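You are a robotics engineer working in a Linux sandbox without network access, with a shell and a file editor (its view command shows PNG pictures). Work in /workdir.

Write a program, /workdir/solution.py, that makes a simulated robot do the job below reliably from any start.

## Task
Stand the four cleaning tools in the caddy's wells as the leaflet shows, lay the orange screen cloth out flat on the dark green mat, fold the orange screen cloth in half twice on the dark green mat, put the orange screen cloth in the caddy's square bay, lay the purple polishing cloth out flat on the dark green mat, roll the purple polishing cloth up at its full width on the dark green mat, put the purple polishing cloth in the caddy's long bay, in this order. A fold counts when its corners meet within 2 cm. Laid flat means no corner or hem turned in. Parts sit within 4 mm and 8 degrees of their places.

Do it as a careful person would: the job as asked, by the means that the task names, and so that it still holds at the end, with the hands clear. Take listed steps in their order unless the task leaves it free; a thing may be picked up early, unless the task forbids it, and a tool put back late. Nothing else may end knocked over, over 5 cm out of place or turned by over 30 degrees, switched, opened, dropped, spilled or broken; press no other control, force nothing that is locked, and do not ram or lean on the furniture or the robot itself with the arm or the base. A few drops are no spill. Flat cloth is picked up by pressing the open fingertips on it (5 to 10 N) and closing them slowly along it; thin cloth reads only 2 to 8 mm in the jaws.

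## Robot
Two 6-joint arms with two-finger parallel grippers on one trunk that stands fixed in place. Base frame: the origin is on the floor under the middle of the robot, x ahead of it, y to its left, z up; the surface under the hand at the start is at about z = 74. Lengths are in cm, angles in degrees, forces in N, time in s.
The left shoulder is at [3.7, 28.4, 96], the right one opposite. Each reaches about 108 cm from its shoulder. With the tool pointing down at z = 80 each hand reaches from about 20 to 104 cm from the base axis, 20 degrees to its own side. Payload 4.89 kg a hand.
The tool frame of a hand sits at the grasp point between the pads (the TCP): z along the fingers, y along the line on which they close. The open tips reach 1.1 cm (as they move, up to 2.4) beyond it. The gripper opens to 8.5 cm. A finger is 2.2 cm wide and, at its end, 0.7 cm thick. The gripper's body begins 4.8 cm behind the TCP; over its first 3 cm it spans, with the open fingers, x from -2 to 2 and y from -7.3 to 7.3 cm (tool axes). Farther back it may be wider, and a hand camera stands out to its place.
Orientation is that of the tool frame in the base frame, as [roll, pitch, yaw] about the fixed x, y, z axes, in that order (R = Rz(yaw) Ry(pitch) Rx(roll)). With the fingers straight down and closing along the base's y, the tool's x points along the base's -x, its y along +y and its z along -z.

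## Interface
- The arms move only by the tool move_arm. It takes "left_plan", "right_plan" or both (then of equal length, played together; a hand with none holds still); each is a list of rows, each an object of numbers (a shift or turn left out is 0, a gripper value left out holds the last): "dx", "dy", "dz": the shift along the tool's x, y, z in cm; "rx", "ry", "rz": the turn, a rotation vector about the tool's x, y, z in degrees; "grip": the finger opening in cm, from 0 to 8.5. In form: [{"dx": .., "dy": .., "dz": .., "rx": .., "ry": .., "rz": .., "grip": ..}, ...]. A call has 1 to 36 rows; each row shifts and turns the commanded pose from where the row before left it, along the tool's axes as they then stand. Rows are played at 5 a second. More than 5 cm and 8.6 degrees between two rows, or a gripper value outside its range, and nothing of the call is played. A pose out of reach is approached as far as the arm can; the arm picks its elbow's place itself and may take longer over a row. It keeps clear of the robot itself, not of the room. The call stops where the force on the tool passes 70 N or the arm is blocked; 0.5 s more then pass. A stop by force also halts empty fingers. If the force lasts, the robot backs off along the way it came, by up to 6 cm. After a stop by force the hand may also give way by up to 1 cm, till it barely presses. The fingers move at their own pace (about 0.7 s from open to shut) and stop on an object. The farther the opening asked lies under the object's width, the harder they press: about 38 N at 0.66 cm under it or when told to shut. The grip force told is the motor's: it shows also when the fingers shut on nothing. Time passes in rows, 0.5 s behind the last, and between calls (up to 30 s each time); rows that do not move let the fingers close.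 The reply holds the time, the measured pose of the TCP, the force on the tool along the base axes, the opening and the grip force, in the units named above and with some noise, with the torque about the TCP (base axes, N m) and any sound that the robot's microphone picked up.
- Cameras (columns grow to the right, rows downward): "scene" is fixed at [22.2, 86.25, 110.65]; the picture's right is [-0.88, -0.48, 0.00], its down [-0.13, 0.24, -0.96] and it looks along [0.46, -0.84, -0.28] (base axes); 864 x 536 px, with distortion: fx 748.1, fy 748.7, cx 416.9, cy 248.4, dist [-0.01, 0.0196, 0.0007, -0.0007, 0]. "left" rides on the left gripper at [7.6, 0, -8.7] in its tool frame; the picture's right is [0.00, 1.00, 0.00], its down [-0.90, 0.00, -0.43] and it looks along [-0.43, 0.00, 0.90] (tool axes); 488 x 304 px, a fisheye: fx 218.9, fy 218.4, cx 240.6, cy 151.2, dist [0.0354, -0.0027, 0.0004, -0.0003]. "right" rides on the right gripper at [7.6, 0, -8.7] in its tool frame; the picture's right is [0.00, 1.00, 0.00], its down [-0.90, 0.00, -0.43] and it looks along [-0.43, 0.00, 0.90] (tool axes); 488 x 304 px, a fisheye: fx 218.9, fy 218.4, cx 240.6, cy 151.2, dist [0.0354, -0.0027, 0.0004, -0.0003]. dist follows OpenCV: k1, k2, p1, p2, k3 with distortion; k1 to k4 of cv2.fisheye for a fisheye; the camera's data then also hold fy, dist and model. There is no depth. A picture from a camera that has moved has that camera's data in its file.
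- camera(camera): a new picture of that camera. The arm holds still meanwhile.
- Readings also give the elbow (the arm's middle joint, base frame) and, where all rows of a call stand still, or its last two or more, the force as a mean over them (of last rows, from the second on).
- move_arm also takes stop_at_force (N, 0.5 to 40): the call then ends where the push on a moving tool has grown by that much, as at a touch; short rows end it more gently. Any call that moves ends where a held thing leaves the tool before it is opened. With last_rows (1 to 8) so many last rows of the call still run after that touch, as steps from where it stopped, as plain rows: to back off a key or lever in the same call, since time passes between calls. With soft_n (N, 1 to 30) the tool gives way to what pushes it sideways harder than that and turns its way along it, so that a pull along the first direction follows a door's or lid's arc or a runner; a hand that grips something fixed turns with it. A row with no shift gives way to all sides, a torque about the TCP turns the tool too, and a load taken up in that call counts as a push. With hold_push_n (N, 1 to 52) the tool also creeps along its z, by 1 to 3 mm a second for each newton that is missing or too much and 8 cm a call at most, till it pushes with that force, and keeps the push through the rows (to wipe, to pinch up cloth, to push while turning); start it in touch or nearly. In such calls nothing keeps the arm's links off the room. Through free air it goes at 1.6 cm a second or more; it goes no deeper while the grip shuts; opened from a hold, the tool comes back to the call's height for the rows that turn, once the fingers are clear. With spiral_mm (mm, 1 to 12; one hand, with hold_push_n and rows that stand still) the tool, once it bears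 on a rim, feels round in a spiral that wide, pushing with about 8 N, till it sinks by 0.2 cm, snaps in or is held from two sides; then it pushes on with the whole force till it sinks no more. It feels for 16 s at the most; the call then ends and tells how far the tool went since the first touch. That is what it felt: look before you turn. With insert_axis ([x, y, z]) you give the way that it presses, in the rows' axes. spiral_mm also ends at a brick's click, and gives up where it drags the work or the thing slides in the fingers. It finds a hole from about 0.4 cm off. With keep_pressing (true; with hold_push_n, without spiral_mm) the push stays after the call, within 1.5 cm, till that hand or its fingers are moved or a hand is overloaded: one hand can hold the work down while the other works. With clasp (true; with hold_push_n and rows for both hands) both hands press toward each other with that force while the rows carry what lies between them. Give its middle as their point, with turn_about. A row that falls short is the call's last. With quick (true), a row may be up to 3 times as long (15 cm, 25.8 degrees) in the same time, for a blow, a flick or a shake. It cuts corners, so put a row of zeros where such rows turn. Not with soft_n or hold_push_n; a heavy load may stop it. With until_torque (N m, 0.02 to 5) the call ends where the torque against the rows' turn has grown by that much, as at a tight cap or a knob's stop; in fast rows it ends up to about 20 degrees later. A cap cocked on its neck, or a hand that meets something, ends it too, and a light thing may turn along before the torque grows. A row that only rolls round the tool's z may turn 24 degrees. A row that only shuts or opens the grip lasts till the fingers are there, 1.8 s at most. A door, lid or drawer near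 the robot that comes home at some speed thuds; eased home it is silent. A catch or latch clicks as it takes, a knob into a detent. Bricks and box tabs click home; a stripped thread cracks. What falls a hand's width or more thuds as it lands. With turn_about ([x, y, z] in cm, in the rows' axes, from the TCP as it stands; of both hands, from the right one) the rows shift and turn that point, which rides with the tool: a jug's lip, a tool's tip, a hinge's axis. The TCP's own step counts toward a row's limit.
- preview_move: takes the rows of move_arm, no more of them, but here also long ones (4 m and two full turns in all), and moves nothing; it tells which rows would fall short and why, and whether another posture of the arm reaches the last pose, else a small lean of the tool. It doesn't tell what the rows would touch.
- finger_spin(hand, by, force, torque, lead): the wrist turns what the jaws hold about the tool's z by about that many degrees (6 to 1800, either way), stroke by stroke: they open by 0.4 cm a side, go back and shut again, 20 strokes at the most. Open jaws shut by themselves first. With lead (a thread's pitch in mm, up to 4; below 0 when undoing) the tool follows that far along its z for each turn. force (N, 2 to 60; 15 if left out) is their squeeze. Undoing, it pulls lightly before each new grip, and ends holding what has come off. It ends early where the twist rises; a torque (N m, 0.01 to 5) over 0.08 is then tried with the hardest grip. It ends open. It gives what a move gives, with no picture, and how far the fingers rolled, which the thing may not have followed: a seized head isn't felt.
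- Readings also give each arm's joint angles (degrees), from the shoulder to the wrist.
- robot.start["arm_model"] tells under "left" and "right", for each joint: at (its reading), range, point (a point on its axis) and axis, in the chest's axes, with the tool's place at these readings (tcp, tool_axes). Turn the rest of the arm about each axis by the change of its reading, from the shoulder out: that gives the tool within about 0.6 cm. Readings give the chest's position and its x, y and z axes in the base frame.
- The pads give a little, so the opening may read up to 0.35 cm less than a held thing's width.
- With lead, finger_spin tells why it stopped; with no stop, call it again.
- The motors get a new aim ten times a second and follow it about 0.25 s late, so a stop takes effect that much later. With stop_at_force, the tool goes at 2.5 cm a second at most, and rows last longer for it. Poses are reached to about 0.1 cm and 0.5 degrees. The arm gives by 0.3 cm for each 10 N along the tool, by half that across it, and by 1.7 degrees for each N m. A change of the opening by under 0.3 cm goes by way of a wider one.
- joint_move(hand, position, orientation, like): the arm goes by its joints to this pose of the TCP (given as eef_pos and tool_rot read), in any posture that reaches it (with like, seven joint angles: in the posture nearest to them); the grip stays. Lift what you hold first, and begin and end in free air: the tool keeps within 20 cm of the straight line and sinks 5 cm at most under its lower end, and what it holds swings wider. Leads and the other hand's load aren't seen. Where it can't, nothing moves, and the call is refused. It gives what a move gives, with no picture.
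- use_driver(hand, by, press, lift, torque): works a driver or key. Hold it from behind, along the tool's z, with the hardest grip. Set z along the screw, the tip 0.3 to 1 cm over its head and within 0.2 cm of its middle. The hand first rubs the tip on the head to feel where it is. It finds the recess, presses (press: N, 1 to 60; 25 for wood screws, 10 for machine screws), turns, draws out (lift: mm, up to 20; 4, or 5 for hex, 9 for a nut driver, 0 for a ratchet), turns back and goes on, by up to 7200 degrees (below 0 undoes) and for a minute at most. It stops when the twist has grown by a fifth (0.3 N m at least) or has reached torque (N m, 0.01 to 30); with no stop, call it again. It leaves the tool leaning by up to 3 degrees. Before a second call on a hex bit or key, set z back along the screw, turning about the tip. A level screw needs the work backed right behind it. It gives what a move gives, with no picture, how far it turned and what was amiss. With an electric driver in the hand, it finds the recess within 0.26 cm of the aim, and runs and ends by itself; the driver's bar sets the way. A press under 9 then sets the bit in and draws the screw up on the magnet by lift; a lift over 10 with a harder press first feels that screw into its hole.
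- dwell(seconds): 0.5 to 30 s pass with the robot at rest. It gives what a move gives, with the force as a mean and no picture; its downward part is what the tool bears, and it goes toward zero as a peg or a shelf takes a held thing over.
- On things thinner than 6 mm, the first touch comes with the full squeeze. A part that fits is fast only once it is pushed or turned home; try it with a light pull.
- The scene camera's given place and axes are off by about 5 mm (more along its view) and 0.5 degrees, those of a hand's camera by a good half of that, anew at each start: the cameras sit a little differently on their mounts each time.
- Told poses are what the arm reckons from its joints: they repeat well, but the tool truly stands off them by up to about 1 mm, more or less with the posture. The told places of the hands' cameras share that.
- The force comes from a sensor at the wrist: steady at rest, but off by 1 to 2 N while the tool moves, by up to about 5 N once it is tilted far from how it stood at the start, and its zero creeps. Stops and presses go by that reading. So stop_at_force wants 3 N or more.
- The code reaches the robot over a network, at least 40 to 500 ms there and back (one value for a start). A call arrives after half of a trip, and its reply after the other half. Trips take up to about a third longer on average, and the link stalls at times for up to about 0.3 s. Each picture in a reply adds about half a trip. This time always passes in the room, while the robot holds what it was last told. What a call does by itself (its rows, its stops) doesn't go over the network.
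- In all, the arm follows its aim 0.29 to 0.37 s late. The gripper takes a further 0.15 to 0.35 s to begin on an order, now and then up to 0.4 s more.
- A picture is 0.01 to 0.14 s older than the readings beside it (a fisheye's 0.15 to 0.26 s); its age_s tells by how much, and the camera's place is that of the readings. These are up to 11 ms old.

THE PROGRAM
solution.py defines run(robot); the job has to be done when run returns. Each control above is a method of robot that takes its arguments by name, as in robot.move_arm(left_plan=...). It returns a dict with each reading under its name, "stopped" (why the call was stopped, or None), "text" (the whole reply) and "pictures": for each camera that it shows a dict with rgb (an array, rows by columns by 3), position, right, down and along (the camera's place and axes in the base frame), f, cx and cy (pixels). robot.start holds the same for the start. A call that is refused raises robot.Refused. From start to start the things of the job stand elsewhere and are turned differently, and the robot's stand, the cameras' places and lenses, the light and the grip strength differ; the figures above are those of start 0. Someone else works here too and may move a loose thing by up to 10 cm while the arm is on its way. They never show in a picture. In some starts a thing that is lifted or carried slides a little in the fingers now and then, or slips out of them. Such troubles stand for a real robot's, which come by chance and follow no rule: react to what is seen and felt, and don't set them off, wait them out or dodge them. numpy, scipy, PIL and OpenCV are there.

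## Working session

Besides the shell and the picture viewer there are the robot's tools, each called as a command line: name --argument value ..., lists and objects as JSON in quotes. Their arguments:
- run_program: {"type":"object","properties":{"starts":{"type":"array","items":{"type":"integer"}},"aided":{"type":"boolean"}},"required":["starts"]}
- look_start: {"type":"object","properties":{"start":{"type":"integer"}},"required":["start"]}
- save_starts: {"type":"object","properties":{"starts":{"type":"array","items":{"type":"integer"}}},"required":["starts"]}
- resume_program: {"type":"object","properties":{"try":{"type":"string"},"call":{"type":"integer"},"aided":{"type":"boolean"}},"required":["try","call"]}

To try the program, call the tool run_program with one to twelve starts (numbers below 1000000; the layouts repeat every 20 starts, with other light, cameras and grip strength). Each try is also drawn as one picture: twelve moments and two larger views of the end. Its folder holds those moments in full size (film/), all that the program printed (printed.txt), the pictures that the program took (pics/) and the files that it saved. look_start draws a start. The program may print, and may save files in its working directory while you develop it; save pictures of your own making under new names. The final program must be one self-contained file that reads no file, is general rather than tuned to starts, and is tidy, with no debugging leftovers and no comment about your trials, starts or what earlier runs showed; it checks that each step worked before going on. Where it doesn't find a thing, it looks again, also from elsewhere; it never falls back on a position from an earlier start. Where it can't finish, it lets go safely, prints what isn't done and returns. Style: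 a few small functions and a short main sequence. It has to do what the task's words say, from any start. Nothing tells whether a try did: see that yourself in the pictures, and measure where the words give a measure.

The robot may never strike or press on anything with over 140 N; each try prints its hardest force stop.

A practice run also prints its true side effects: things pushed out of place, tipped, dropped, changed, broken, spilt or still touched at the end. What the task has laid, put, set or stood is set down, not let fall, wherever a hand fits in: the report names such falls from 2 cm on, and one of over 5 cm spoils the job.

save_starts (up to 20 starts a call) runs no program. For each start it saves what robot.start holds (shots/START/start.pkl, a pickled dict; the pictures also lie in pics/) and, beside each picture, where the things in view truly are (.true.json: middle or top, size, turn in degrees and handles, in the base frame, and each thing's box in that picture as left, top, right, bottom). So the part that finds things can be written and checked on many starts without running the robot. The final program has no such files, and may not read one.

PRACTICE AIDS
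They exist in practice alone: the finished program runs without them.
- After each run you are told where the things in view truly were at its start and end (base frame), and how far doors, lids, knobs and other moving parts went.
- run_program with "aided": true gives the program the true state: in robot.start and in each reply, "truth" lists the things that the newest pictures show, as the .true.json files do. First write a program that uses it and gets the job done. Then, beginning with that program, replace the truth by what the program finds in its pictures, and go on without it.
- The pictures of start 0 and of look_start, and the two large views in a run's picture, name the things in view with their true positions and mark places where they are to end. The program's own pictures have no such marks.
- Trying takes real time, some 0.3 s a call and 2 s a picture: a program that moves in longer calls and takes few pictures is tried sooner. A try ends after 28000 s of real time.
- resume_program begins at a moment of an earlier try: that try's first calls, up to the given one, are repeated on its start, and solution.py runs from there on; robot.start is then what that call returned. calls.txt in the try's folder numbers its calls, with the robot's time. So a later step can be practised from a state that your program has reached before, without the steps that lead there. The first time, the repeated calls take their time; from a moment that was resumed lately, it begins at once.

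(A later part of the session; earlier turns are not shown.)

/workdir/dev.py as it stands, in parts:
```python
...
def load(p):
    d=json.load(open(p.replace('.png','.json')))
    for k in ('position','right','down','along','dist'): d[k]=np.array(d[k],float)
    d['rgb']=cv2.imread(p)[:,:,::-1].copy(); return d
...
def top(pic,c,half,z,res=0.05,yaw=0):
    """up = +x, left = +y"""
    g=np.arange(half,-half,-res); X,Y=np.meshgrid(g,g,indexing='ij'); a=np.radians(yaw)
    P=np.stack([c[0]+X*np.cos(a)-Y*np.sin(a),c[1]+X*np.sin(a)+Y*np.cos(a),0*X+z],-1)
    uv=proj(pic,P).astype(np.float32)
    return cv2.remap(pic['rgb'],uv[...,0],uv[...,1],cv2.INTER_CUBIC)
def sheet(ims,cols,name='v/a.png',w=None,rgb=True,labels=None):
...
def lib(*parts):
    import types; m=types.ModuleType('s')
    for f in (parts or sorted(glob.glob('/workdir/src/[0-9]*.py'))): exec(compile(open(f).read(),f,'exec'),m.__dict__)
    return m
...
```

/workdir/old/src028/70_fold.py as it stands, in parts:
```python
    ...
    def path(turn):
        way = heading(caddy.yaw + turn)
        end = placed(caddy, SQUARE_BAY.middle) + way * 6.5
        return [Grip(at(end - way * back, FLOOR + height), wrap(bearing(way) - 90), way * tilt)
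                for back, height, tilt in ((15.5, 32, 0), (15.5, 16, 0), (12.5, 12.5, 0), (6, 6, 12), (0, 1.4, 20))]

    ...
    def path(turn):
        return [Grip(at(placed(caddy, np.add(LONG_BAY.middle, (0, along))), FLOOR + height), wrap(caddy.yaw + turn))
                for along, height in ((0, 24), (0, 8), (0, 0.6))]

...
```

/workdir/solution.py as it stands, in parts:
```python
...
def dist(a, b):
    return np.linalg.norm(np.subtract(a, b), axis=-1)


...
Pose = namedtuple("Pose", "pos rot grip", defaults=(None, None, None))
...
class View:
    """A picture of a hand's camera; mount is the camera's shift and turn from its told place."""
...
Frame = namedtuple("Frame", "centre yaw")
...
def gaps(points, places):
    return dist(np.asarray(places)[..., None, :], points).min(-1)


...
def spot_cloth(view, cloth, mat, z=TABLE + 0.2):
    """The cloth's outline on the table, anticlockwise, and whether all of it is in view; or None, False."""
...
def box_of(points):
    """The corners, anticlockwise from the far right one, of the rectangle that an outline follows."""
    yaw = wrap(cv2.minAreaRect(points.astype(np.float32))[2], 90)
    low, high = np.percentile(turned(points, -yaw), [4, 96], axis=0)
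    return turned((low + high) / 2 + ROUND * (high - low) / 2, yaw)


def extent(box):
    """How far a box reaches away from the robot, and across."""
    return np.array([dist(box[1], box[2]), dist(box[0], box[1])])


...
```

run_program --starts '[100,101,102,103,104,105,106,107,108,109,110,111]' --aided false

```text
start 100: the program ran to its end; ended at 2461 s after 945 calls; force stops 0; side effects: none; picture: runs/064_start100/film.png
truly, at the start (base frame, cm): cleaning caddy middle [68.2, -45.0, 75.7], turned 48.0 degrees; swab tube middle [59.6, -15.4, 78.2], turned -163.0 degrees; screen cleaner bottle middle [75.0, 1.6, 80.2], turned -169.0 degrees; keyboard brush middle [66.7, -21.4, 80.0], turned -119.0 degrees; air blower middle [75.6, -7.4, 80.3], turned 142.0 degrees; orange screen cloth middle [55.5, 38.3, 75.9], its own corners [[58.2, 39.1, 74.1], [61.3, 30.7, 74.1], [55.3, 28.0, 77.8], [46.9, 48.0, 74.2]], 31% lying open; dark green mat top [64.8, 2.0, 74.0], turned -90.0 degrees; caddy's square bay top [70.1, -52.5, 74.4], turned 48.0 degrees; purple polishing cloth middle [86.5, 33.8, 75.8], its own corners [[82.1, 31.4, 74.1], [86.7, 22.9, 74.1], [93.9, 29.3, 74.3], [84.5, 34.3, 78.7]], 28% lying open; caddy's long bay top [74.0, -38.6, 74.4], turned 48.0 degrees; leaflet middle [100.1, -10.9, 87.3], turned -90.0 degrees
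truly, at the end (base frame, cm): cleaning caddy middle [68.1, -45.1, 75.7], turned 47.0 degrees; swab tube middle [60.0, -45.8, 78.6], turned -168.0 degrees; screen cleaner bottle middle [52.2, -43.9, 80.6], turned -167.0 degrees; keyboard brush middle [65.4, -39.9, 80.4], turned -118.0 degrees; air blower middle [58.1, -38.5, 80.7], turned 132.0 degrees; orange screen cloth middle [69.1, -52.4, 75.0], its own corners [[61.1, -52.1, 75.3], [62.4, -53.5, 74.5], [61.5, -52.7, 75.7], [63.4, -52.0, 76.0]], 26% lying open; dark green mat top [64.8, 2.0, 74.0], turned -90.0 degrees; caddy's square bay top [69.9, -52.5, 74.4], turned 47.0 degrees; purple polishing cloth middle [74.2, -39.2, 76.0], its own corners [[82.1, -46.0, 75.7], [67.6, -29.6, 74.5], [63.8, -32.4, 76.8], [81.7, -47.3, 76.0]], 20% lying open; caddy's long bay top [74.1, -38.7, 74.4], turned 47.0 degrees; leaflet middle [100.1, -10.9, 87.3], turned -90.0 degrees
The orange screen cloth came out untidy and is laid out again.
The orange screen cloth came out untidy and is laid out again.
The orange screen cloth came out untidy and is laid out again.
The orange screen cloth came out untidy and is laid out again.
The orange screen cloth came out untidy and is laid out again.
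The orange screen cloth is in its bay.
The purple polishing cloth is in its bay.
The caddy is packed.

start 101: the program ran to its end; ended at 2320 s after 889 calls; force stops 0; side effects: none; picture: runs/064_start101/film.png
truly, at the start (base frame, cm): cleaning caddy middle [79.8, -43.9, 75.7], turned 26.0 degrees; swab tube middle [76.2, -18.6, 78.2], turned 27.0 degrees; screen cleaner bottle middle [69.8, -4.2, 80.2], turned -138.0 degrees; keyboard brush middle [65.6, -19.6, 80.0], turned -68.0 degrees; air blower middle [81.3, -11.4, 80.3], turned 174.0 degrees; orange screen cloth middle [68.9, 36.1, 76.7], its own corners [[69.9, 37.4, 74.1], [72.6, 29.4, 74.1], [74.0, 28.1, 74.1], [63.6, 41.3, 76.3]], 15% lying open; dark green mat top [74.8, 2.0, 74.0], turned -90.0 degrees; caddy's square bay top [78.9, -51.5, 74.4], turned 26.0 degrees; purple polishing cloth middle [89.1, 42.1, 75.8], its own corners [[83.8, 39.5, 74.1], [88.1, 31.8, 76.5], [95.6, 36.1, 74.2], [89.3, 51.7, 74.1]], 31% lying open; caddy's long bay top [87.6, -40.1, 74.4], turned 26.0 degrees
truly, at the end (base frame, cm): cleaning caddy middle [79.4, -43.8, 75.7], turned 26.0 degrees; swab tube middle [71.4, -41.8, 78.6], turned 27.0 degrees; screen cleaner bottle middle [65.0, -37.2, 80.6], turned -133.0 degrees; keyboard brush middle [78.7, -38.1, 80.4], turned -68.0 degrees; air blower middle [72.4, -34.2, 80.7], turned 144.0 degrees; orange screen cloth middle [77.5, -51.8, 75.0], its own corners [[71.4, -47.5, 74.8], [71.4, -48.0, 76.1], [71.4, -48.3, 78.2], [71.1, -49.1, 74.8]], 26% lying open; dark green mat top [74.8, 2.0, 74.0], turned -90.0 degrees; caddy's square bay top [78.4, -51.4, 74.4], turned 26.0 degrees; purple polishing cloth middle [87.7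, -40.6, 75.9], its own corners [[82.5, -30.1, 75.6], [92.5, -50.1, 77.3], [90.4, -52.0, 74.5], [84.8, -29.2, 74.8]], 20% lying open; caddy's long bay top [87.2, -40.0, 74.4], turned 26.0 degrees; leaflet middle [110.9, -22.4, 87.3], turned -91.0 degrees
The orange screen cloth came out untidy and is laid out again.
The orange screen cloth came out untidy and is laid out again.
The orange screen cloth came out untidy and is laid out again.
The orange screen cloth is in its bay.
The purple polishing cloth is in its bay.
The caddy is packed.

start 102: the program ran to its end; ended at 1835 s after 677 calls; force stops 0; side effects: none; picture: runs/064_start102/film.png
truly, at the start (base frame, cm): cleaning caddy middle [73.5, -53.9, 75.7], turned -83.0 degrees; swab tube middle [74.9, -35.2, 78.2], turned 59.0 degrees; screen cleaner bottle middle [56.1, -11.0, 80.2], turned 67.0 degrees; keyboard brush middle [62.3, -25.3, 80.0], turned -96.0 degrees; air blower middle [75.1, -11.6, 80.3], turned 6.0 degrees; orange screen cloth middle [60.1, 30.3, 75.9], its own corners [[62.0, 32.5, 74.1], [66.4, 24.0, 74.1], [60.7, 19.6, 78.1], [50.6, 35.0, 74.1]], 31% lying open; dark green mat top [69.8, -3.0, 74.0], turned -90.0 degrees; caddy's square bay top [66.7, -50.6, 74.4], turned -83.0 degrees; purple polishing cloth middle [82.9, 28.0, 75.7], its own corners [[78.0, 26.1, 74.1], [80.6, 16.6, 74.1], [89.4, 21.3, 75.1], [85.7, 34.3, 74.1]], 32% lying open; caddy's long bay top [74.6, -62.6, 74.4], turned -83.0 degrees
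truly, at the end (base frame, cm): cleaning caddy middle [73.3, -53.7, 75.7], turned -83.0 degrees; swab tube middle [77.8, -46.8, 78.6], turned 59.0 degrees; screen cleaner bottle middle [84.3, -42.2, 80.6], turned 66.0 degrees; keyboard brush middle [78.8, -55.0, 80.4], turned -96.0 degrees; air blower middle [84.7, -50.2, 80.7], turned 36.0 degrees; orange screen cloth middle [67.2, -50.6, 75.1], its own corners [[71.8, -43.6, 76.5], [71.1, -44.0, 75.9], [71.2, -44.0, 74.9], [70.9, -45.8, 74.5]], 25% lying open; dark green mat top [69.8, -3.0, 74.0], turned -90.0 degrees; caddy's square bay top [66.4, -50.4, 74.4], turned -83.0 degrees; purple polishing cloth middle [75.0, -62.9, 75.8], its own corners [[86.8, -59.6, 74.5], [64.1, -63.6, 74.5], [62.3, -67.1, 75.7], [83.8, -61.6, 76.8]], 21% lying open; caddy's long bay top [74.4, -62.4, 74.4], turned -83.0 degrees
The orange screen cloth came out untidy and is laid out again.
The orange screen cloth is in its bay.
The purple polishing cloth is in its bay.
The caddy is packed.

start 103: the program ran to its end; ended at 1878 s after 693 calls; force stops 0; side effects: none; picture: runs/064_start103/film.png
truly, at the start (base frame, cm): cleaning caddy middle [65.0, -50.5, 75.7], turned -11.0 degrees; swab tube middle [56.2, -8.7, 78.2], turned -101.0 degrees; screen cleaner bottle middle [44.2, -15.2, 80.2], turned -6.0 degrees; keyboard brush middle [63.8, -26.7, 80.0], turned -86.0 degrees; air blower middle [60.2, -18.9, 80.3], turned -165.0 degrees; orange screen cloth middle [53.6, 33.8, 76.2], its own corners [[56.2, 34.4, 74.1], [57.6, 26.8, 74.1], [57.4, 25.1, 74.1], [46.6, 41.1, 74.1]], 20% lying open; dark green mat top [59.8, -3.0, 74.0], turned -90.0 degrees; caddy's square bay top [59.7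, -56.0, 74.4], turned -11.0 degrees; purple polishing cloth middle [81.8, 25.9, 75.8], its own corners [[75.7, 25.4, 74.1], [76.1, 15.3, 74.1], [85.3, 16.9, 74.1], [88.4, 30.3, 74.5]], 34% lying open; caddy's long bay top [73.6, -52.1, 74.4], turned -11.0 degrees; leaflet middle [93.7, -28.0, 87.3], turned -95.0 degrees
truly, at the end (base frame, cm): cleaning caddy middle [65.0, -50.5, 75.7], turned -11.0 degrees; swab tube middle [59.9, -44.0, 78.6], turned -102.0 degrees; screen cleaner bottle middle [57.4, -36.4, 80.6], turned -15.0 degrees; keyboard brush middle [67.9, -45.6, 80.4], turned -86.0 degrees; air blower middle [65.2, -38.5, 80.7], turned 175.0 degrees; orange screen cloth middle [59.9, -54.9, 75.0], its own corners [[66.7, -51.3, 74.7], [65.3, -51.3, 74.5], [67.8, -52.1, 76.1], [66.7, -52.2, 74.5]], 26% lying open; dark green mat top [59.8, -3.0, 74.0], turned -90.0 degrees; caddy's square bay top [59.7, -56.0, 74.4], turned -11.0 degrees; purple polishing cloth middle [72.8, -54.1, 76.1], its own corners [[74.8, -42.7, 74.5], [69.7, -63.9, 74.6], [71.8, -66.4, 77.5], [72.3, -42.7, 75.0]], 19% lying open; caddy's long bay top [73.6, -52.1, 74.4], turned -11.0 degrees; leaflet middle [93.7, -28.0, 87.3], turned -95.0 degrees
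The orange screen cloth came out untidy and is laid out again.
The orange screen cloth came out untidy and is laid out again.
The orange screen cloth is in its bay.
The purple polishing cloth is in its bay.
The caddy is packed.

start 104: the program ran to its end; ended at 1007 s after 444 calls; force stops 0; side effects: none; picture: runs/064_start104/film.png
truly, at the start (base frame, cm): cleaning caddy middle [78.3, -47.0, 75.7], turned 3.0 degrees; swab tube middle [59.9, -19.0, 78.2], turned -124.0 degrees; screen cleaner bottle middle [65.7, -10.1, 80.2], turned -139.0 degrees; keyboard brush middle [60.9, -28.4, 80.0], turned -51.0 degrees; air blower middle [78.0, -5.3, 80.3], turned -49.0 degrees; orange screen cloth middle [64.0, 30.2, 76.1], its own corners [[66.3, 29.8, 74.1], [65.4, 21.4, 74.1], [64.4, 19.7, 74.1], [57.3, 38.8, 74.1]], 26% lying open; dark green mat top [69.8, -3.0, 74.0], turned -90.0 degrees; caddy's square bay top [74.5, -53.6, 74.4], turned 3.0 degrees; purple polishing cloth middle [85.0, 31.0, 75.8], its own corners [[81.0, 29.3, 74.1], [84.3, 19.6, 74.1], [89.9, 25.6, 76.0], [88.1, 40.0, 74.1]], 29% lying open; caddy's long bay top [87.1, -46.5, 74.4], turned 3.0 degrees
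truly, at the end (base frame, cm): cleaning caddy middle [78.1, -47.1, 75.7], turned 3.0 degrees; swab tube middle [71.7, -42.1, 78.6], turned -125.0 degrees; screen cleaner bottle middle [67.6, -35.3, 80.6], turned -138.0 degrees; keyboard brush middle [79.8, -41.5, 80.4], turned -52.0 degrees; air blower middle [75.5, -35.4, 80.7], turned -50.0 degrees; orange screen cloth middle [73.7, -53.3, 74.9], its own corners [[68.8, -47.9, 77.6], [68.7, -48.1, 74.5], [68.2, -47.6, 75.6], [68.3, -47.8, 75.9]], 25% lying open; dark green mat top [69.8, -3.0, 74.0], turned -90.0 degrees; caddy's square bay top [74.3, -53.7, 74.4], turned 3.0 degrees; purple polishing cloth middle [86.5, -47.9, 76.1], its own corners [[86.5, -59.3, 77.4], [85.5, -37.3, 74.7], [86.7, -36.4, 74.5], [84.6, -58.5, 74.5]], 19% lying open; caddy's long bay top [86.9, -46.7, 74.4], turned 3.0 degrees; leaflet middle [104.6, -20.3, 87.3], turned -87.0 degrees
The orange screen cloth is in its bay.
The purple polishing cloth is in its bay.
The caddy is packed.

start 105: the program ran to its end; ended at 1959 s after 740 calls; force stops 0; side effects: none; picture: runs/064_start105/film.png
truly, at the start (base frame, cm): cleaning caddy middle [81.5, -47.1, 75.7], turned -174.0 degrees; swab tube middle [74.7, -9.8, 78.2], turned -79.0 degrees; screen cleaner bottle middle [97.3, 1.0, 80.2], turned -20.0 degrees; keyboard brush middle [69.9, -23.9, 80.0], turned -108.0 degrees; air blower middle [88.6, -18.0, 80.3], turned 109.0 degrees; orange screen cloth middle [67.9, 26.1, 76.0], its own corners [[70.0, 27.3, 74.4], [70.0, 18.8, 74.1], [71.7, 15.9, 77.0], [59.0, 32.8, 74.2]], 26% lying open; dark green mat top [74.8, 2.0, 74.0], turned -90.0 degrees; caddy's square bay top [85.0, -40.3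, 74.4], turned -174.0 degrees; purple polishing cloth middle [94.8, 34.0, 75.7], its own corners [[88.1, 33.0, 74.1], [90.5, 22.8, 74.1], [98.5, 25.4, 74.9], [96.9, 35.8, 79.7]], 34% lying open; caddy's long bay top [72.8, -48.1, 74.4], turned -174.0 degrees
truly, at the end (base frame, cm): cleaning caddy middle [81.5, -47.1, 75.7], turned -174.0 degrees; swab tube middle [88.4, -51.8, 78.6], turned -79.0 degrees; screen cleaner bottle middle [92.8, -58.2, 80.6], turned -40.0 degrees; keyboard brush middle [80.1, -52.7, 80.4], turned -122.0 degrees; air blower middle [84.9, -58.5, 80.7], turned 109.0 degrees; orange screen cloth middle [86.1, -40.1, 75.3], its own corners [[92.5, -45.4, 76.6], [90.4, -44.1, 74.5], [91.2, -45.9, 74.5], [91.5, -45.8, 75.5]], 25% lying open; dark green mat top [74.8, 2.0, 74.0], turned -90.0 degrees; caddy's square bay top [85.0, -40.3, 74.4], turned -174.0 degrees; purple polishing cloth middle [73.8, -49.0, 76.4], its own corners [[72.7, -60.6, 74.5], [73.9, -39.7, 74.5], [71.7, -38.8, 74.8], [74.5, -58.3, 77.2]], 17% lying open; caddy's long bay top [72.8, -48.1, 74.4], turned -174.0 degrees
The orange screen cloth came out untidy and is laid out again.
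The orange screen cloth came out untidy and is laid out again.
The orange screen cloth is in its bay.
The purple polishing cloth is in its bay.
The caddy is packed.

start 106: the program ran to its end; ended at 1241 s after 496 calls; force stops 0; side effects: none; picture: runs/064_start106/film.png
truly, at the start (base frame, cm): cleaning caddy middle [56.6, -46.6, 75.7], turned -126.0 degrees; swab tube middle [46.9, -5.4, 78.2], turned 106.0 degrees; screen cleaner bottle middle [63.6, -13.6, 80.2], turned 27.0 degrees; keyboard brush middle [43.9, -21.9, 80.0], turned -63.0 degrees; air blower middle [64.3, 8.2, 80.3], turned -87.0 degrees; orange screen cloth middle [45.6, 26.4, 76.1], its own corners [[48.2, 26.7, 74.1], [45.8, 18.7, 74.1], [48.2, 16.8, 74.1], [39.9, 35.7, 74.1]], 23% lying open; dark green mat top [54.8, 2.0, 74.0], turned -90.0 degrees; caddy's square bay top [53.9, -39.5, 74.4], turned -126.0 degrees; purple polishing cloth middle [68.0, 31.7, 75.9], its own corners [[63.9, 30.1, 74.1], [67.4, 20.6, 74.3], [73.2, 26.0, 76.0], [68.1, 41.2, 76.5]], 28% lying open; caddy's long bay top [51.5, -53.7, 74.4], turned -126.0 degrees; leaflet middle [90.3, -26.1, 87.3], turned -87.0 degrees
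truly, at the end (base frame, cm): cleaning caddy middle [56.6, -46.6, 75.7], turned -126.0 degrees; swab tube middle [64.6, -44.7, 78.6], turned 107.0 degrees; screen cleaner bottle middle [72.5, -45.8, 80.6], turned 27.0 degrees; keyboard brush middle [59.8, -51.5, 80.4], turned -64.0 degrees; air blower middle [67.3, -51.9, 80.7], turned -97.0 degrees; orange screen cloth middle [53.5, -39.9, 75.0], its own corners [[55.8, -47.2, 76.6], [55.4, -46.4, 74.5], [56.4, -47.9, 74.9], [55.6, -47.7, 75.4]], 26% lying open; dark green mat top [54.8, 2.0, 74.0], turned -90.0 degrees; caddy's square bay top [53.9, -39.5, 74.4], turned -126.0 degrees; purple polishing cloth middle [49.2, -52.7, 75.9], its own corners [[55.0, -58.5, 74.5], [39.8, -45.7, 74.5], [41.8, -44.8, 74.8], [58.6, -60.0, 76.1]], 20% lying open; caddy's long bay top [51.5, -53.7, 74.4], turned -126.0 degrees
The orange screen cloth is in its bay.
The purple polishing cloth is in its bay.
The caddy is packed.

start 107: the program ran to its end; ended at 3095 s after 1232 calls; force stops 0; side effects: none; picture: runs/064_start107/film.png
truly, at the start (base frame, cm): cleaning caddy middle [61.0, -35.4, 75.7], turned -109.0 degrees; swab tube middle [62.9, 6.6, 78.2], turned 144.0 degrees; screen cleaner bottle middle [41.5, -13.8, 80.2], turned -135.0 degrees; keyboard brush middle [55.9, -8.4, 80.0], turned -77.0 degrees; air blower middle [75.5, 14.3, 80.3], turned -41.0 degrees; orange screen cloth middle [50.4, 41.8, 76.0], its own corners [[53.0, 43.1, 74.1], [54.8, 34.8, 74.1], [51.3, 31.0, 77.7], [42.7, 48.5, 74.1]], 30% lying open; dark green mat top [54.8, 12.0, 74.0], turned -90.0 degrees; caddy's square bay top [56.4, -29.3, 74.4], turned -109.0 degrees; purple polishing cloth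 middle [74.0, 49.8, 75.8], its own corners [[68.7, 49.1, 74.1], [72.3, 38.8, 74.1], [78.4, 43.1, 74.8], [80.5, 57.9, 74.1]], 29% lying open; caddy's long bay top [58.2, -43.7, 74.4], turned -109.0 degrees
truly, at the end (base frame, cm): cleaning caddy middle [61.0, -35.4, 75.7], turned -109.0 degrees; swab tube middle [68.1, -31.3, 78.6], turned 144.0 degrees; screen cleaner bottle middle [76.0, -29.9, 80.6], turned -135.0 degrees; keyboard brush middle [65.5, -39.0, 80.4], turned -77.0 degrees; air blower middle [72.8, -37.3, 80.7], turned -40.0 degrees; orange screen cloth middle [56.8, -28.8, 75.0], its own corners [[62.9, -26.4, 78.3], [63.4, -25.9, 75.7], [64.1, -26.2, 75.1], [62.4, -26.6, 74.5]], 25% lying open; dark green mat top [54.8, 12.0, 74.0], turned -90.0 degrees; caddy's square bay top [56.4, -29.3, 74.4], turned -109.0 degrees; purple polishing cloth middle [57.5, -43.5, 75.7], its own corners [[69.5, -47.0, 75.6], [49.7, -42.0, 75.5], [46.9, -38.1, 74.5], [65.9, -48.8, 74.6]], 21% lying open; caddy's long bay top [58.2, -43.7, 74.4], turned -109.0 degrees
The orange screen cloth came out untidy and is laid out again.
The orange screen cloth is in its bay.
The purple polishing cloth came out untidy and is laid out again.
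The purple polishing cloth is in its bay.
The caddy is packed.

start 108: the program ran to its end; ended at 1384 s after 601 calls; force stops 0; side effects: none; picture: runs/064_start108/film.png
truly, at the start (base frame, cm): cleaning caddy middle [62.7, -36.7, 75.7], turned -172.0 degrees; swab tube middle [76.2, -16.3, 78.2], turned -56.0 degrees; screen cleaner bottle middle [64.4, 6.5, 80.2], turned 0.0 degrees; keyboard brush middle [62.3, -14.1, 80.0], turned -79.0 degrees; air blower middle [47.6, -10.6, 80.3], turned -88.0 degrees; orange screen cloth middle [55.4, 34.0, 76.3], its own corners [[57.3, 34.7, 74.1], [61.0, 27.7, 74.1], [52.3, 24.3, 74.1], [53.4, 41.4, 74.1]], 22% lying open; dark green mat top [59.8, 7.0, 74.0], turned -90.0 degrees; caddy's square bay top [66.0, -29.8, 74.4], turned -172.0 degrees; purple polishing cloth middle [78.5, 41.3, 75.8], its own corners [[74.4, 37.8, 74.1], [80.7, 29.9, 74.3], [85.7, 36.6, 74.3], [78.2, 52.3, 74.1]], 31% lying open; caddy's long bay top [54.0, -37.9, 74.4], turned -172.0 degrees; leaflet middle [93.1, -23.1, 87.3], turned -81.0 degrees
truly, at the end (base frame, cm): cleaning caddy middle [62.7, -36.7, 75.7], turned -172.0 degrees; swab tube middle [69.6, -41.2, 78.6], turned -56.0 degrees; screen cleaner bottle middle [74.3, -47.7, 80.6], turned 0.0 degrees; keyboard brush middle [61.5, -42.4, 80.4], turned -79.0 degrees; air blower middle [66.3, -48.1, 80.7], turned -88.0 degrees; orange screen cloth middle [65.3, -29.8, 75.2], its own corners [[61.4, -36.6, 74.9], [62.3, -35.3, 74.7], [61.7, -36.4, 77.7], [61.2, -36.6, 75.5]], 26% lying open; dark green mat top [59.8, 7.0, 74.0], turned -90.0 degrees; caddy's square bay top [66.0, -29.8, 74.4], turned -172.0 degrees; purple polishing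 cloth middle [53.7, -36.5, 75.9], its own corners [[53.0, -46.3, 74.5], [52.9, -24.4, 74.5], [53.8, -25.1, 76.0], [55.2, -47.7, 75.8]], 19% lying open; caddy's long bay top [54.0, -37.9, 74.4], turned -172.0 degrees; leaflet middle [93.1, -23.1, 87.3], turned -81.0 degrees
The orange screen cloth is in its bay.
The purple polishing cloth is in its bay.
The caddy is packed.

start 109: the program ran to its end; ended at 4421 s after 1631 calls; force stops 1, the hardest at 70 N; side effects: none; picture: runs/064_start109/film.png
truly, at the start (base frame, cm): cleaning caddy middle [72.6, -38.5, 75.7], turned 42.0 degrees; swab tube middle [73.7, 8.4, 78.2], turned -65.0 degrees; screen cleaner bottle middle [87.1, -6.2, 80.2], turned -12.0 degrees; keyboard brush middle [66.5, -14.4, 80.0], turned -122.0 degrees; air blower middle [92.3, -12.8, 80.3], turned -95.0 degrees; orange screen cloth middle [62.6, 47.3, 76.0], its own corners [[64.3, 49.6, 74.1], [68.8, 41.8, 74.1], [69.0, 38.3, 76.2], [52.9, 51.4, 74.1]], 27% lying open; dark green mat top [69.8, 12.0, 74.0], turned -90.0 degrees; caddy's square bay top [73.7, -46.1, 74.4], turned 42.0 degrees; purple polishing cloth middle [86.8, 42.4, 75.7], its own corners [[81.3, 42.2, 74.1], [84.4, 32.5, 74.1], [90.2, 34.7, 75.4], [93.2, 49.5, 74.1]], 29% lying open; caddy's long bay top [79.1, -32.6, 74.4], turned 42.0 degrees
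truly, at the end (base frame, cm): cleaning caddy middle [72.7, -38.3, 75.7], turned 43.0 degrees; swab tube middle [64.5, -38.5, 78.6], turned -64.0 degrees; screen cleaner bottle middle [56.9, -35.9, 80.6], turned -11.0 degrees; keyboard brush middle [70.5, -33.0, 80.4], turned -121.0 degrees; air blower middle [63.1, -30.9, 80.7], turned -104.0 degrees; orange screen cloth middle [65.3, 8.2, 74.5], its own corners [[76.9, -3.7, 74.9], [51.8, -2.4, 75.2], [57.9, 9.3, 75.9], [78.6, 16.5, 75.9]], 73% lying open; dark green mat top [69.8, 12.0, 74.0], turned -90.0 degrees; purple polishing cloth middle [86.8, 42.4, 75.7], its own corners [[81.3, 42.2, 74.1], [84.4, 32.5, 74.1], [90.2, 34.7, 75.4], [93.2, 49.5, 74.1]], 29% lying open; caddy's long bay top [79.1, -32.3, 74.4], turned 43.0 degrees
The orange screen cloth came out untidy and is laid out again.
The orange screen cloth came out untidy and is laid out again.
The orange screen cloth came out untidy and is laid out again.
The orange screen cloth came out untidy and is laid out again.
The orange screen cloth came out untidy and is laid out again.
The orange screen cloth came out untidy and is laid out again.
The orange screen cloth came out untidy and is laid out again.
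The orange screen cloth came out untidy and is laid out again.
The orange screen cloth came out untidy and is laid out again.
The orange screen cloth came out untidy and is laid out again.
Stopped, because the orange screen cloth would not lie flat. Not done: folding and stowing the orange cloth; rolling and stowing the purple cloth.

start 110: the program ran to its end; ended at 1184 s after 516 calls; force stops 0; side effects: none; picture: runs/064_start110/film.png
truly, at the start (base frame, cm): cleaning caddy middle [77.5, -52.0, 75.7], turned 75.0 degrees; swab tube middle [74.0, -17.7, 78.2], turned 89.0 degrees; screen cleaner bottle middle [67.9, -13.0, 80.2], turned -8.0 degrees; keyboard brush middle [73.9, -29.0, 80.0], turned -90.0 degrees; air blower middle [83.9, -13.9, 80.3], turned 35.0 degrees; orange screen cloth middle [63.6, 32.0, 76.2], its own corners [[64.7, 33.2, 74.1], [67.5, 25.5, 74.1], [67.2, 22.1, 77.2], [54.8, 38.3, 74.1]], 24% lying open; dark green mat top [69.8, -3.0, 74.0], turned -90.0 degrees; caddy's square bay top [82.5, -57.7, 74.4], turned 75.0 degrees; purple polishing cloth middle [84.3, 31.5, 75.6], its own corners [[77.8, 29.9, 74.1], [80.9, 20.4, 76.2], [88.5, 22.2, 74.3], [94.4, 39.7, 74.1]], 36% lying open; caddy's long bay top [79.8, -43.6, 74.4], turned 75.0 degrees
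truly, at the end (base frame, cm): cleaning caddy middle [77.5, -52.0, 75.7], turned 75.0 degrees; swab tube middle [70.6, -56.7, 78.6], turned 89.0 degrees; screen cleaner bottle middle [62.8, -58.5, 80.6], turned -8.0 degrees; keyboard brush middle [72.7, -48.6, 80.4], turned 84.0 degrees; air blower middle [65.6, -50.9, 80.7], turned 44.0 degrees; orange screen cloth middle [82.7, -57.4, 75.0], its own corners [[79.8, -51.1, 78.4], [79.0, -52.9, 74.5], [78.5, -51.9, 74.9], [78.3, -51.5, 75.7]], 25% lying open; dark green mat top [69.8, -3.0, 74.0], turned -90.0 degrees; caddy's square bay top [82.5, -57.7, 74.4], turned 75.0 degrees; purple polishing cloth middle [81.6, -44.3, 75.8], its own corners [[69.4, -37.6, 74.5], [90.3, -46.3, 74.8], [93.9, -47.7, 75.3], [73.4, -42.1, 76.4]], 22% lying open; caddy's long bay top [79.8, -43.6, 74.4], turned 75.0 degrees; leaflet middle [107.2, -25.0, 87.3], turned -90.0 degrees
The orange screen cloth is in its bay.
The purple polishing cloth is in its bay.
The caddy is packed.

start 111: the program ran to its end; ended at 1576 s after 657 calls; force stops 0; side effects: none; picture: runs/064_start111/film.png
truly, at the start (base frame, cm): cleaning caddy middle [78.9, -41.0, 75.7], turned -127.0 degrees; swab tube middle [76.4, -4.2, 78.2], turned -86.0 degrees; screen cleaner bottle middle [85.9, -13.7, 80.2], turned -130.0 degrees; keyboard brush middle [69.8, -14.8, 80.0], turned -68.0 degrees; air blower middle [85.3, 8.1, 80.3], turned 76.0 degrees; orange screen cloth middle [68.4, 44.4, 76.4], its own corners [[70.6, 43.8, 74.1], [66.9, 36.2, 74.1], [64.7, 37.5, 74.8], [61.9, 53.6, 74.2]], 19% lying open; dark green mat top [74.8, 7.0, 74.0], turned -90.0 degrees; caddy's square bay top [76.3, -33.9, 74.4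], turned -127.0 degrees; purple polishing cloth middle [91.3, 37.1, 76.0], its own corners [[88.4, 34.1, 74.1], [92.3, 27.8, 74.9], [99.1, 33.6, 74.1], [89.4, 36.1, 78.0]], 22% lying open; caddy's long bay top [73.6, -48.1, 74.4], turned -127.0 degrees
truly, at the end (base frame, cm): cleaning caddy middle [78.9, -41.0, 75.7], turned -127.0 degrees; swab tube middle [86.9, -39.2, 78.6], turned -82.0 degrees; screen cleaner bottle middle [94.8, -40.3, 80.6], turned -133.0 degrees; keyboard brush middle [81.9, -45.9, 80.4], turned -68.0 degrees; air blower middle [89.5, -46.6, 80.7], turned 86.0 degrees; orange screen cloth middle [76.6, -32.8, 75.1], its own corners [[83.7, -33.2, 76.9], [82.9, -32.2, 74.5], [82.9, -33.3, 77.9], [83.1, -32.9, 77.4]], 25% lying open; dark green mat top [74.8, 7.0, 74.0], turned -90.0 degrees; caddy's square bay top [76.3, -33.8, 74.4], turned -127.0 degrees; purple polishing cloth middle [73.6, -48.5, 76.1], its own corners [[82.1, -56.6, 75.1], [67.0, -40.0, 74.6], [63.7, -41.3, 75.0], [79.1, -52.4, 76.1]], 21% lying open; caddy's long bay top [73.6, -48.1, 74.4], turned -127.0 degrees
The orange screen cloth is in its bay.
The purple polishing cloth came out untidy and is laid out again.
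The purple polishing cloth is in its bay.
The caddy is packed.
```

```bash
cd /workdir && cat > e64.py <<'E'
from dev import *
S=lib('solution.py')
E={100:((68.1,-45.1,47),(64.8,2),[[61.1,-52.1,75.3],[62.4,-53.5,74.5],[61.5,-52.7,75.7],[63.4,-52.0,76.0]]),
101:((79.4,-43.8,26),(74.8,2),[[71.4,-47.5,74.8],[71.4,-48.0,76.1],[71.4,-48.3,78.2],[71.1,-49.1,74.8]]),
102:((73.3,-53.7,-83),(69.8,-3),[[71.8,-43.6,76.5],[71.1,-44.0,75.9],[71.2,-44.0,74.9],[70.9,-45.8,74.5]]),
103:((65,-50.5,-11),(59.8,-3),[[66.7,-51.3,74.7],[65.3,-51.3,74.5],[67.8,-52.1,76.1],[66.7,-52.2,74.5]]),
104:((78.1,-47.1,3),(69.8,-3),[[68.8,-47.9,77.6],[68.7,-48.1,74.5],[68.2,-47.6,75.6],[68.3,-47.8,75.9]]),
105:((81.5,-47.1,-174),(74.8,2),[[92.5,-45.4,76.6],[90.4,-44.1,74.5],[91.2,-45.9,74.5],[91.5,-45.8,75.5]]),
106:((56.6,-46.6,-126),(54.8,2),[[55.8,-47.2,76.6],[55.4,-46.4,74.5],[56.4,-47.9,74.9],[55.6,-47.7,75.4]]),
107:((61,-35.4,-109),(54.8,12),[[62.9,-26.4,78.3],[63.4,-25.9,75.7],[64.1,-26.2,75.1],[62.4,-26.6,74.5]]),
108:((62.7,-36.7,-172),(59.8,7),[[61.4,-36.6,74.9],[62.3,-35.3,74.7],[61.7,-36.4,77.7],[61.2,-36.6,75.5]]),
110:((77.5,-52,75),(69.8,-3),[[79.8,-51.1,78.4],[79.0,-52.9,74.5],[78.5,-51.9,74.9],[78.3,-51.5,75.7]]),
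111:((78.9,-41,-127),(74.8,7),[[83.7,-33.2,76.9],[82.9,-32.2,74.5],[82.9,-33.3,77.9],[83.1,-32.9,77.4]])}
def files(k): return sorted(glob.glob(f'runs/064_start{k}/pics/*.png'),key=lambda f:int(os.path.basename(f).split('_')[0]))
def V(f):
    p=load(f); A=np.array([p['right'],p['down'],p['along']]); B=np.array([[0,1,0],[-.902,0,-.431],[-.431,0,.902]])
    R=S.Rotation.align_vectors(A,B)[0]; return S.View(p,np.zeros(6),S.Pose(p['position']-R.apply(S.CAMERA),R,8.5))
if __name__=='__main__':
  ims=[];lab=[]
  for k,(c,m,K) in E.items():
    K=np.array(K); v=V(files(k)[-1]); mat=S.Frame(np.array(m),0)
    P=S.spot_cloth(v,S.ORANGE,mat,S.FLOOR+1.5)[0]; Q=S.spot_cloth(v,S.PURPLE,mat,S.FLOOR+1.5)[0]
    print(k,'xy',S.dist(K[:,None,:2],K[:,:2]).max().round(2),'3d',S.dist(K[:,None],K).max().round(1),'from mean',S.dist(K[:,:2],K[:,:2].mean(0)).max().round(1),np.sort(S.gaps(P,S.box_of(P))).round(1),S.extent(S.box_of(P)).round(1),'roll',np.sort(S.extent(S.box_of(Q))).round(1))
    ims.append(top(v.picture,c[:2],19,76,0.11,c[2])); lab.append(k)
  sheet(ims,4,labels=lab)
  ims=[];lab=[]; mat=S.Frame(np.array([69.8,12]),0)
  for f in files(109)[38:]:
    p=load(f)
    ims.append(top(p,(66,8),21,74.2,0.42) if p['position'][1]>-25 else top(p,(73.7,-46),14,75,0.28)); lab.append(os.path.basename(f).split('_')[0])
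  sheet(ims,16,'v/b.png',labels=lab)
E
python3 e64.py
```

```text
100 xy 2.3 3d 2.4 from mean 1.4 [0.5 0.6 0.9 2. ] [14.1 13.5] roll [ 7.1 25. ]
101 xy 1.63 3d 3.5 from mean 0.9 [0.5 0.8 0.9 2.7] [14.5 13.8] roll [ 7.9 25.3]
102 xy 2.38 3d 3.1 from mean 1.5 [0.3 0.7 0.7 1.2] [13.1 14.1] roll [ 8.  25.9]
103 xy 2.62 3d 3.1 from mean 1.4 [0.2 0.2 1.6 3.5] [11.4 13.6] roll [ 7.6 24.7]
104 xy 0.71 3d 3.1 from mean 0.4 [0.1 0.7 0.7 0.8] [10.3 13.6] roll [ 7.6 25. ]
105 xy 2.47 3d 3.2 from mean 1.6 [0.6 0.7 0.9 1.4] [14.  13.4] roll [ 7.3 24.8]
106 xy 1.8 3d 2.3 from mean 1.0 [0.5 0.5 1.  1.2] [13.9 14.2] roll [ 7.4 24.6]
107 xy 1.75 3d 3.8 from mean 0.9 [0.3 0.5 0.7 2.7] [13.3 15. ] roll [ 8.1 25.4]
108 xy 1.7 3d 3.3 from mean 1.1 [0.4 0.7 1.1 1.9] [13.9 14.2] roll [ 7.  25.3]
110 xy 1.97 3d 4.4 from mean 1.2 [0.4 0.5 0.5 2.6] [13.4 13.8] roll [ 7.7 26.3]
111 xy 1.28 3d 3.6 from mean 0.7 [0.6 0.7 0.9 2.6] [14.5 14.3] roll [ 8.1 26.2]
```

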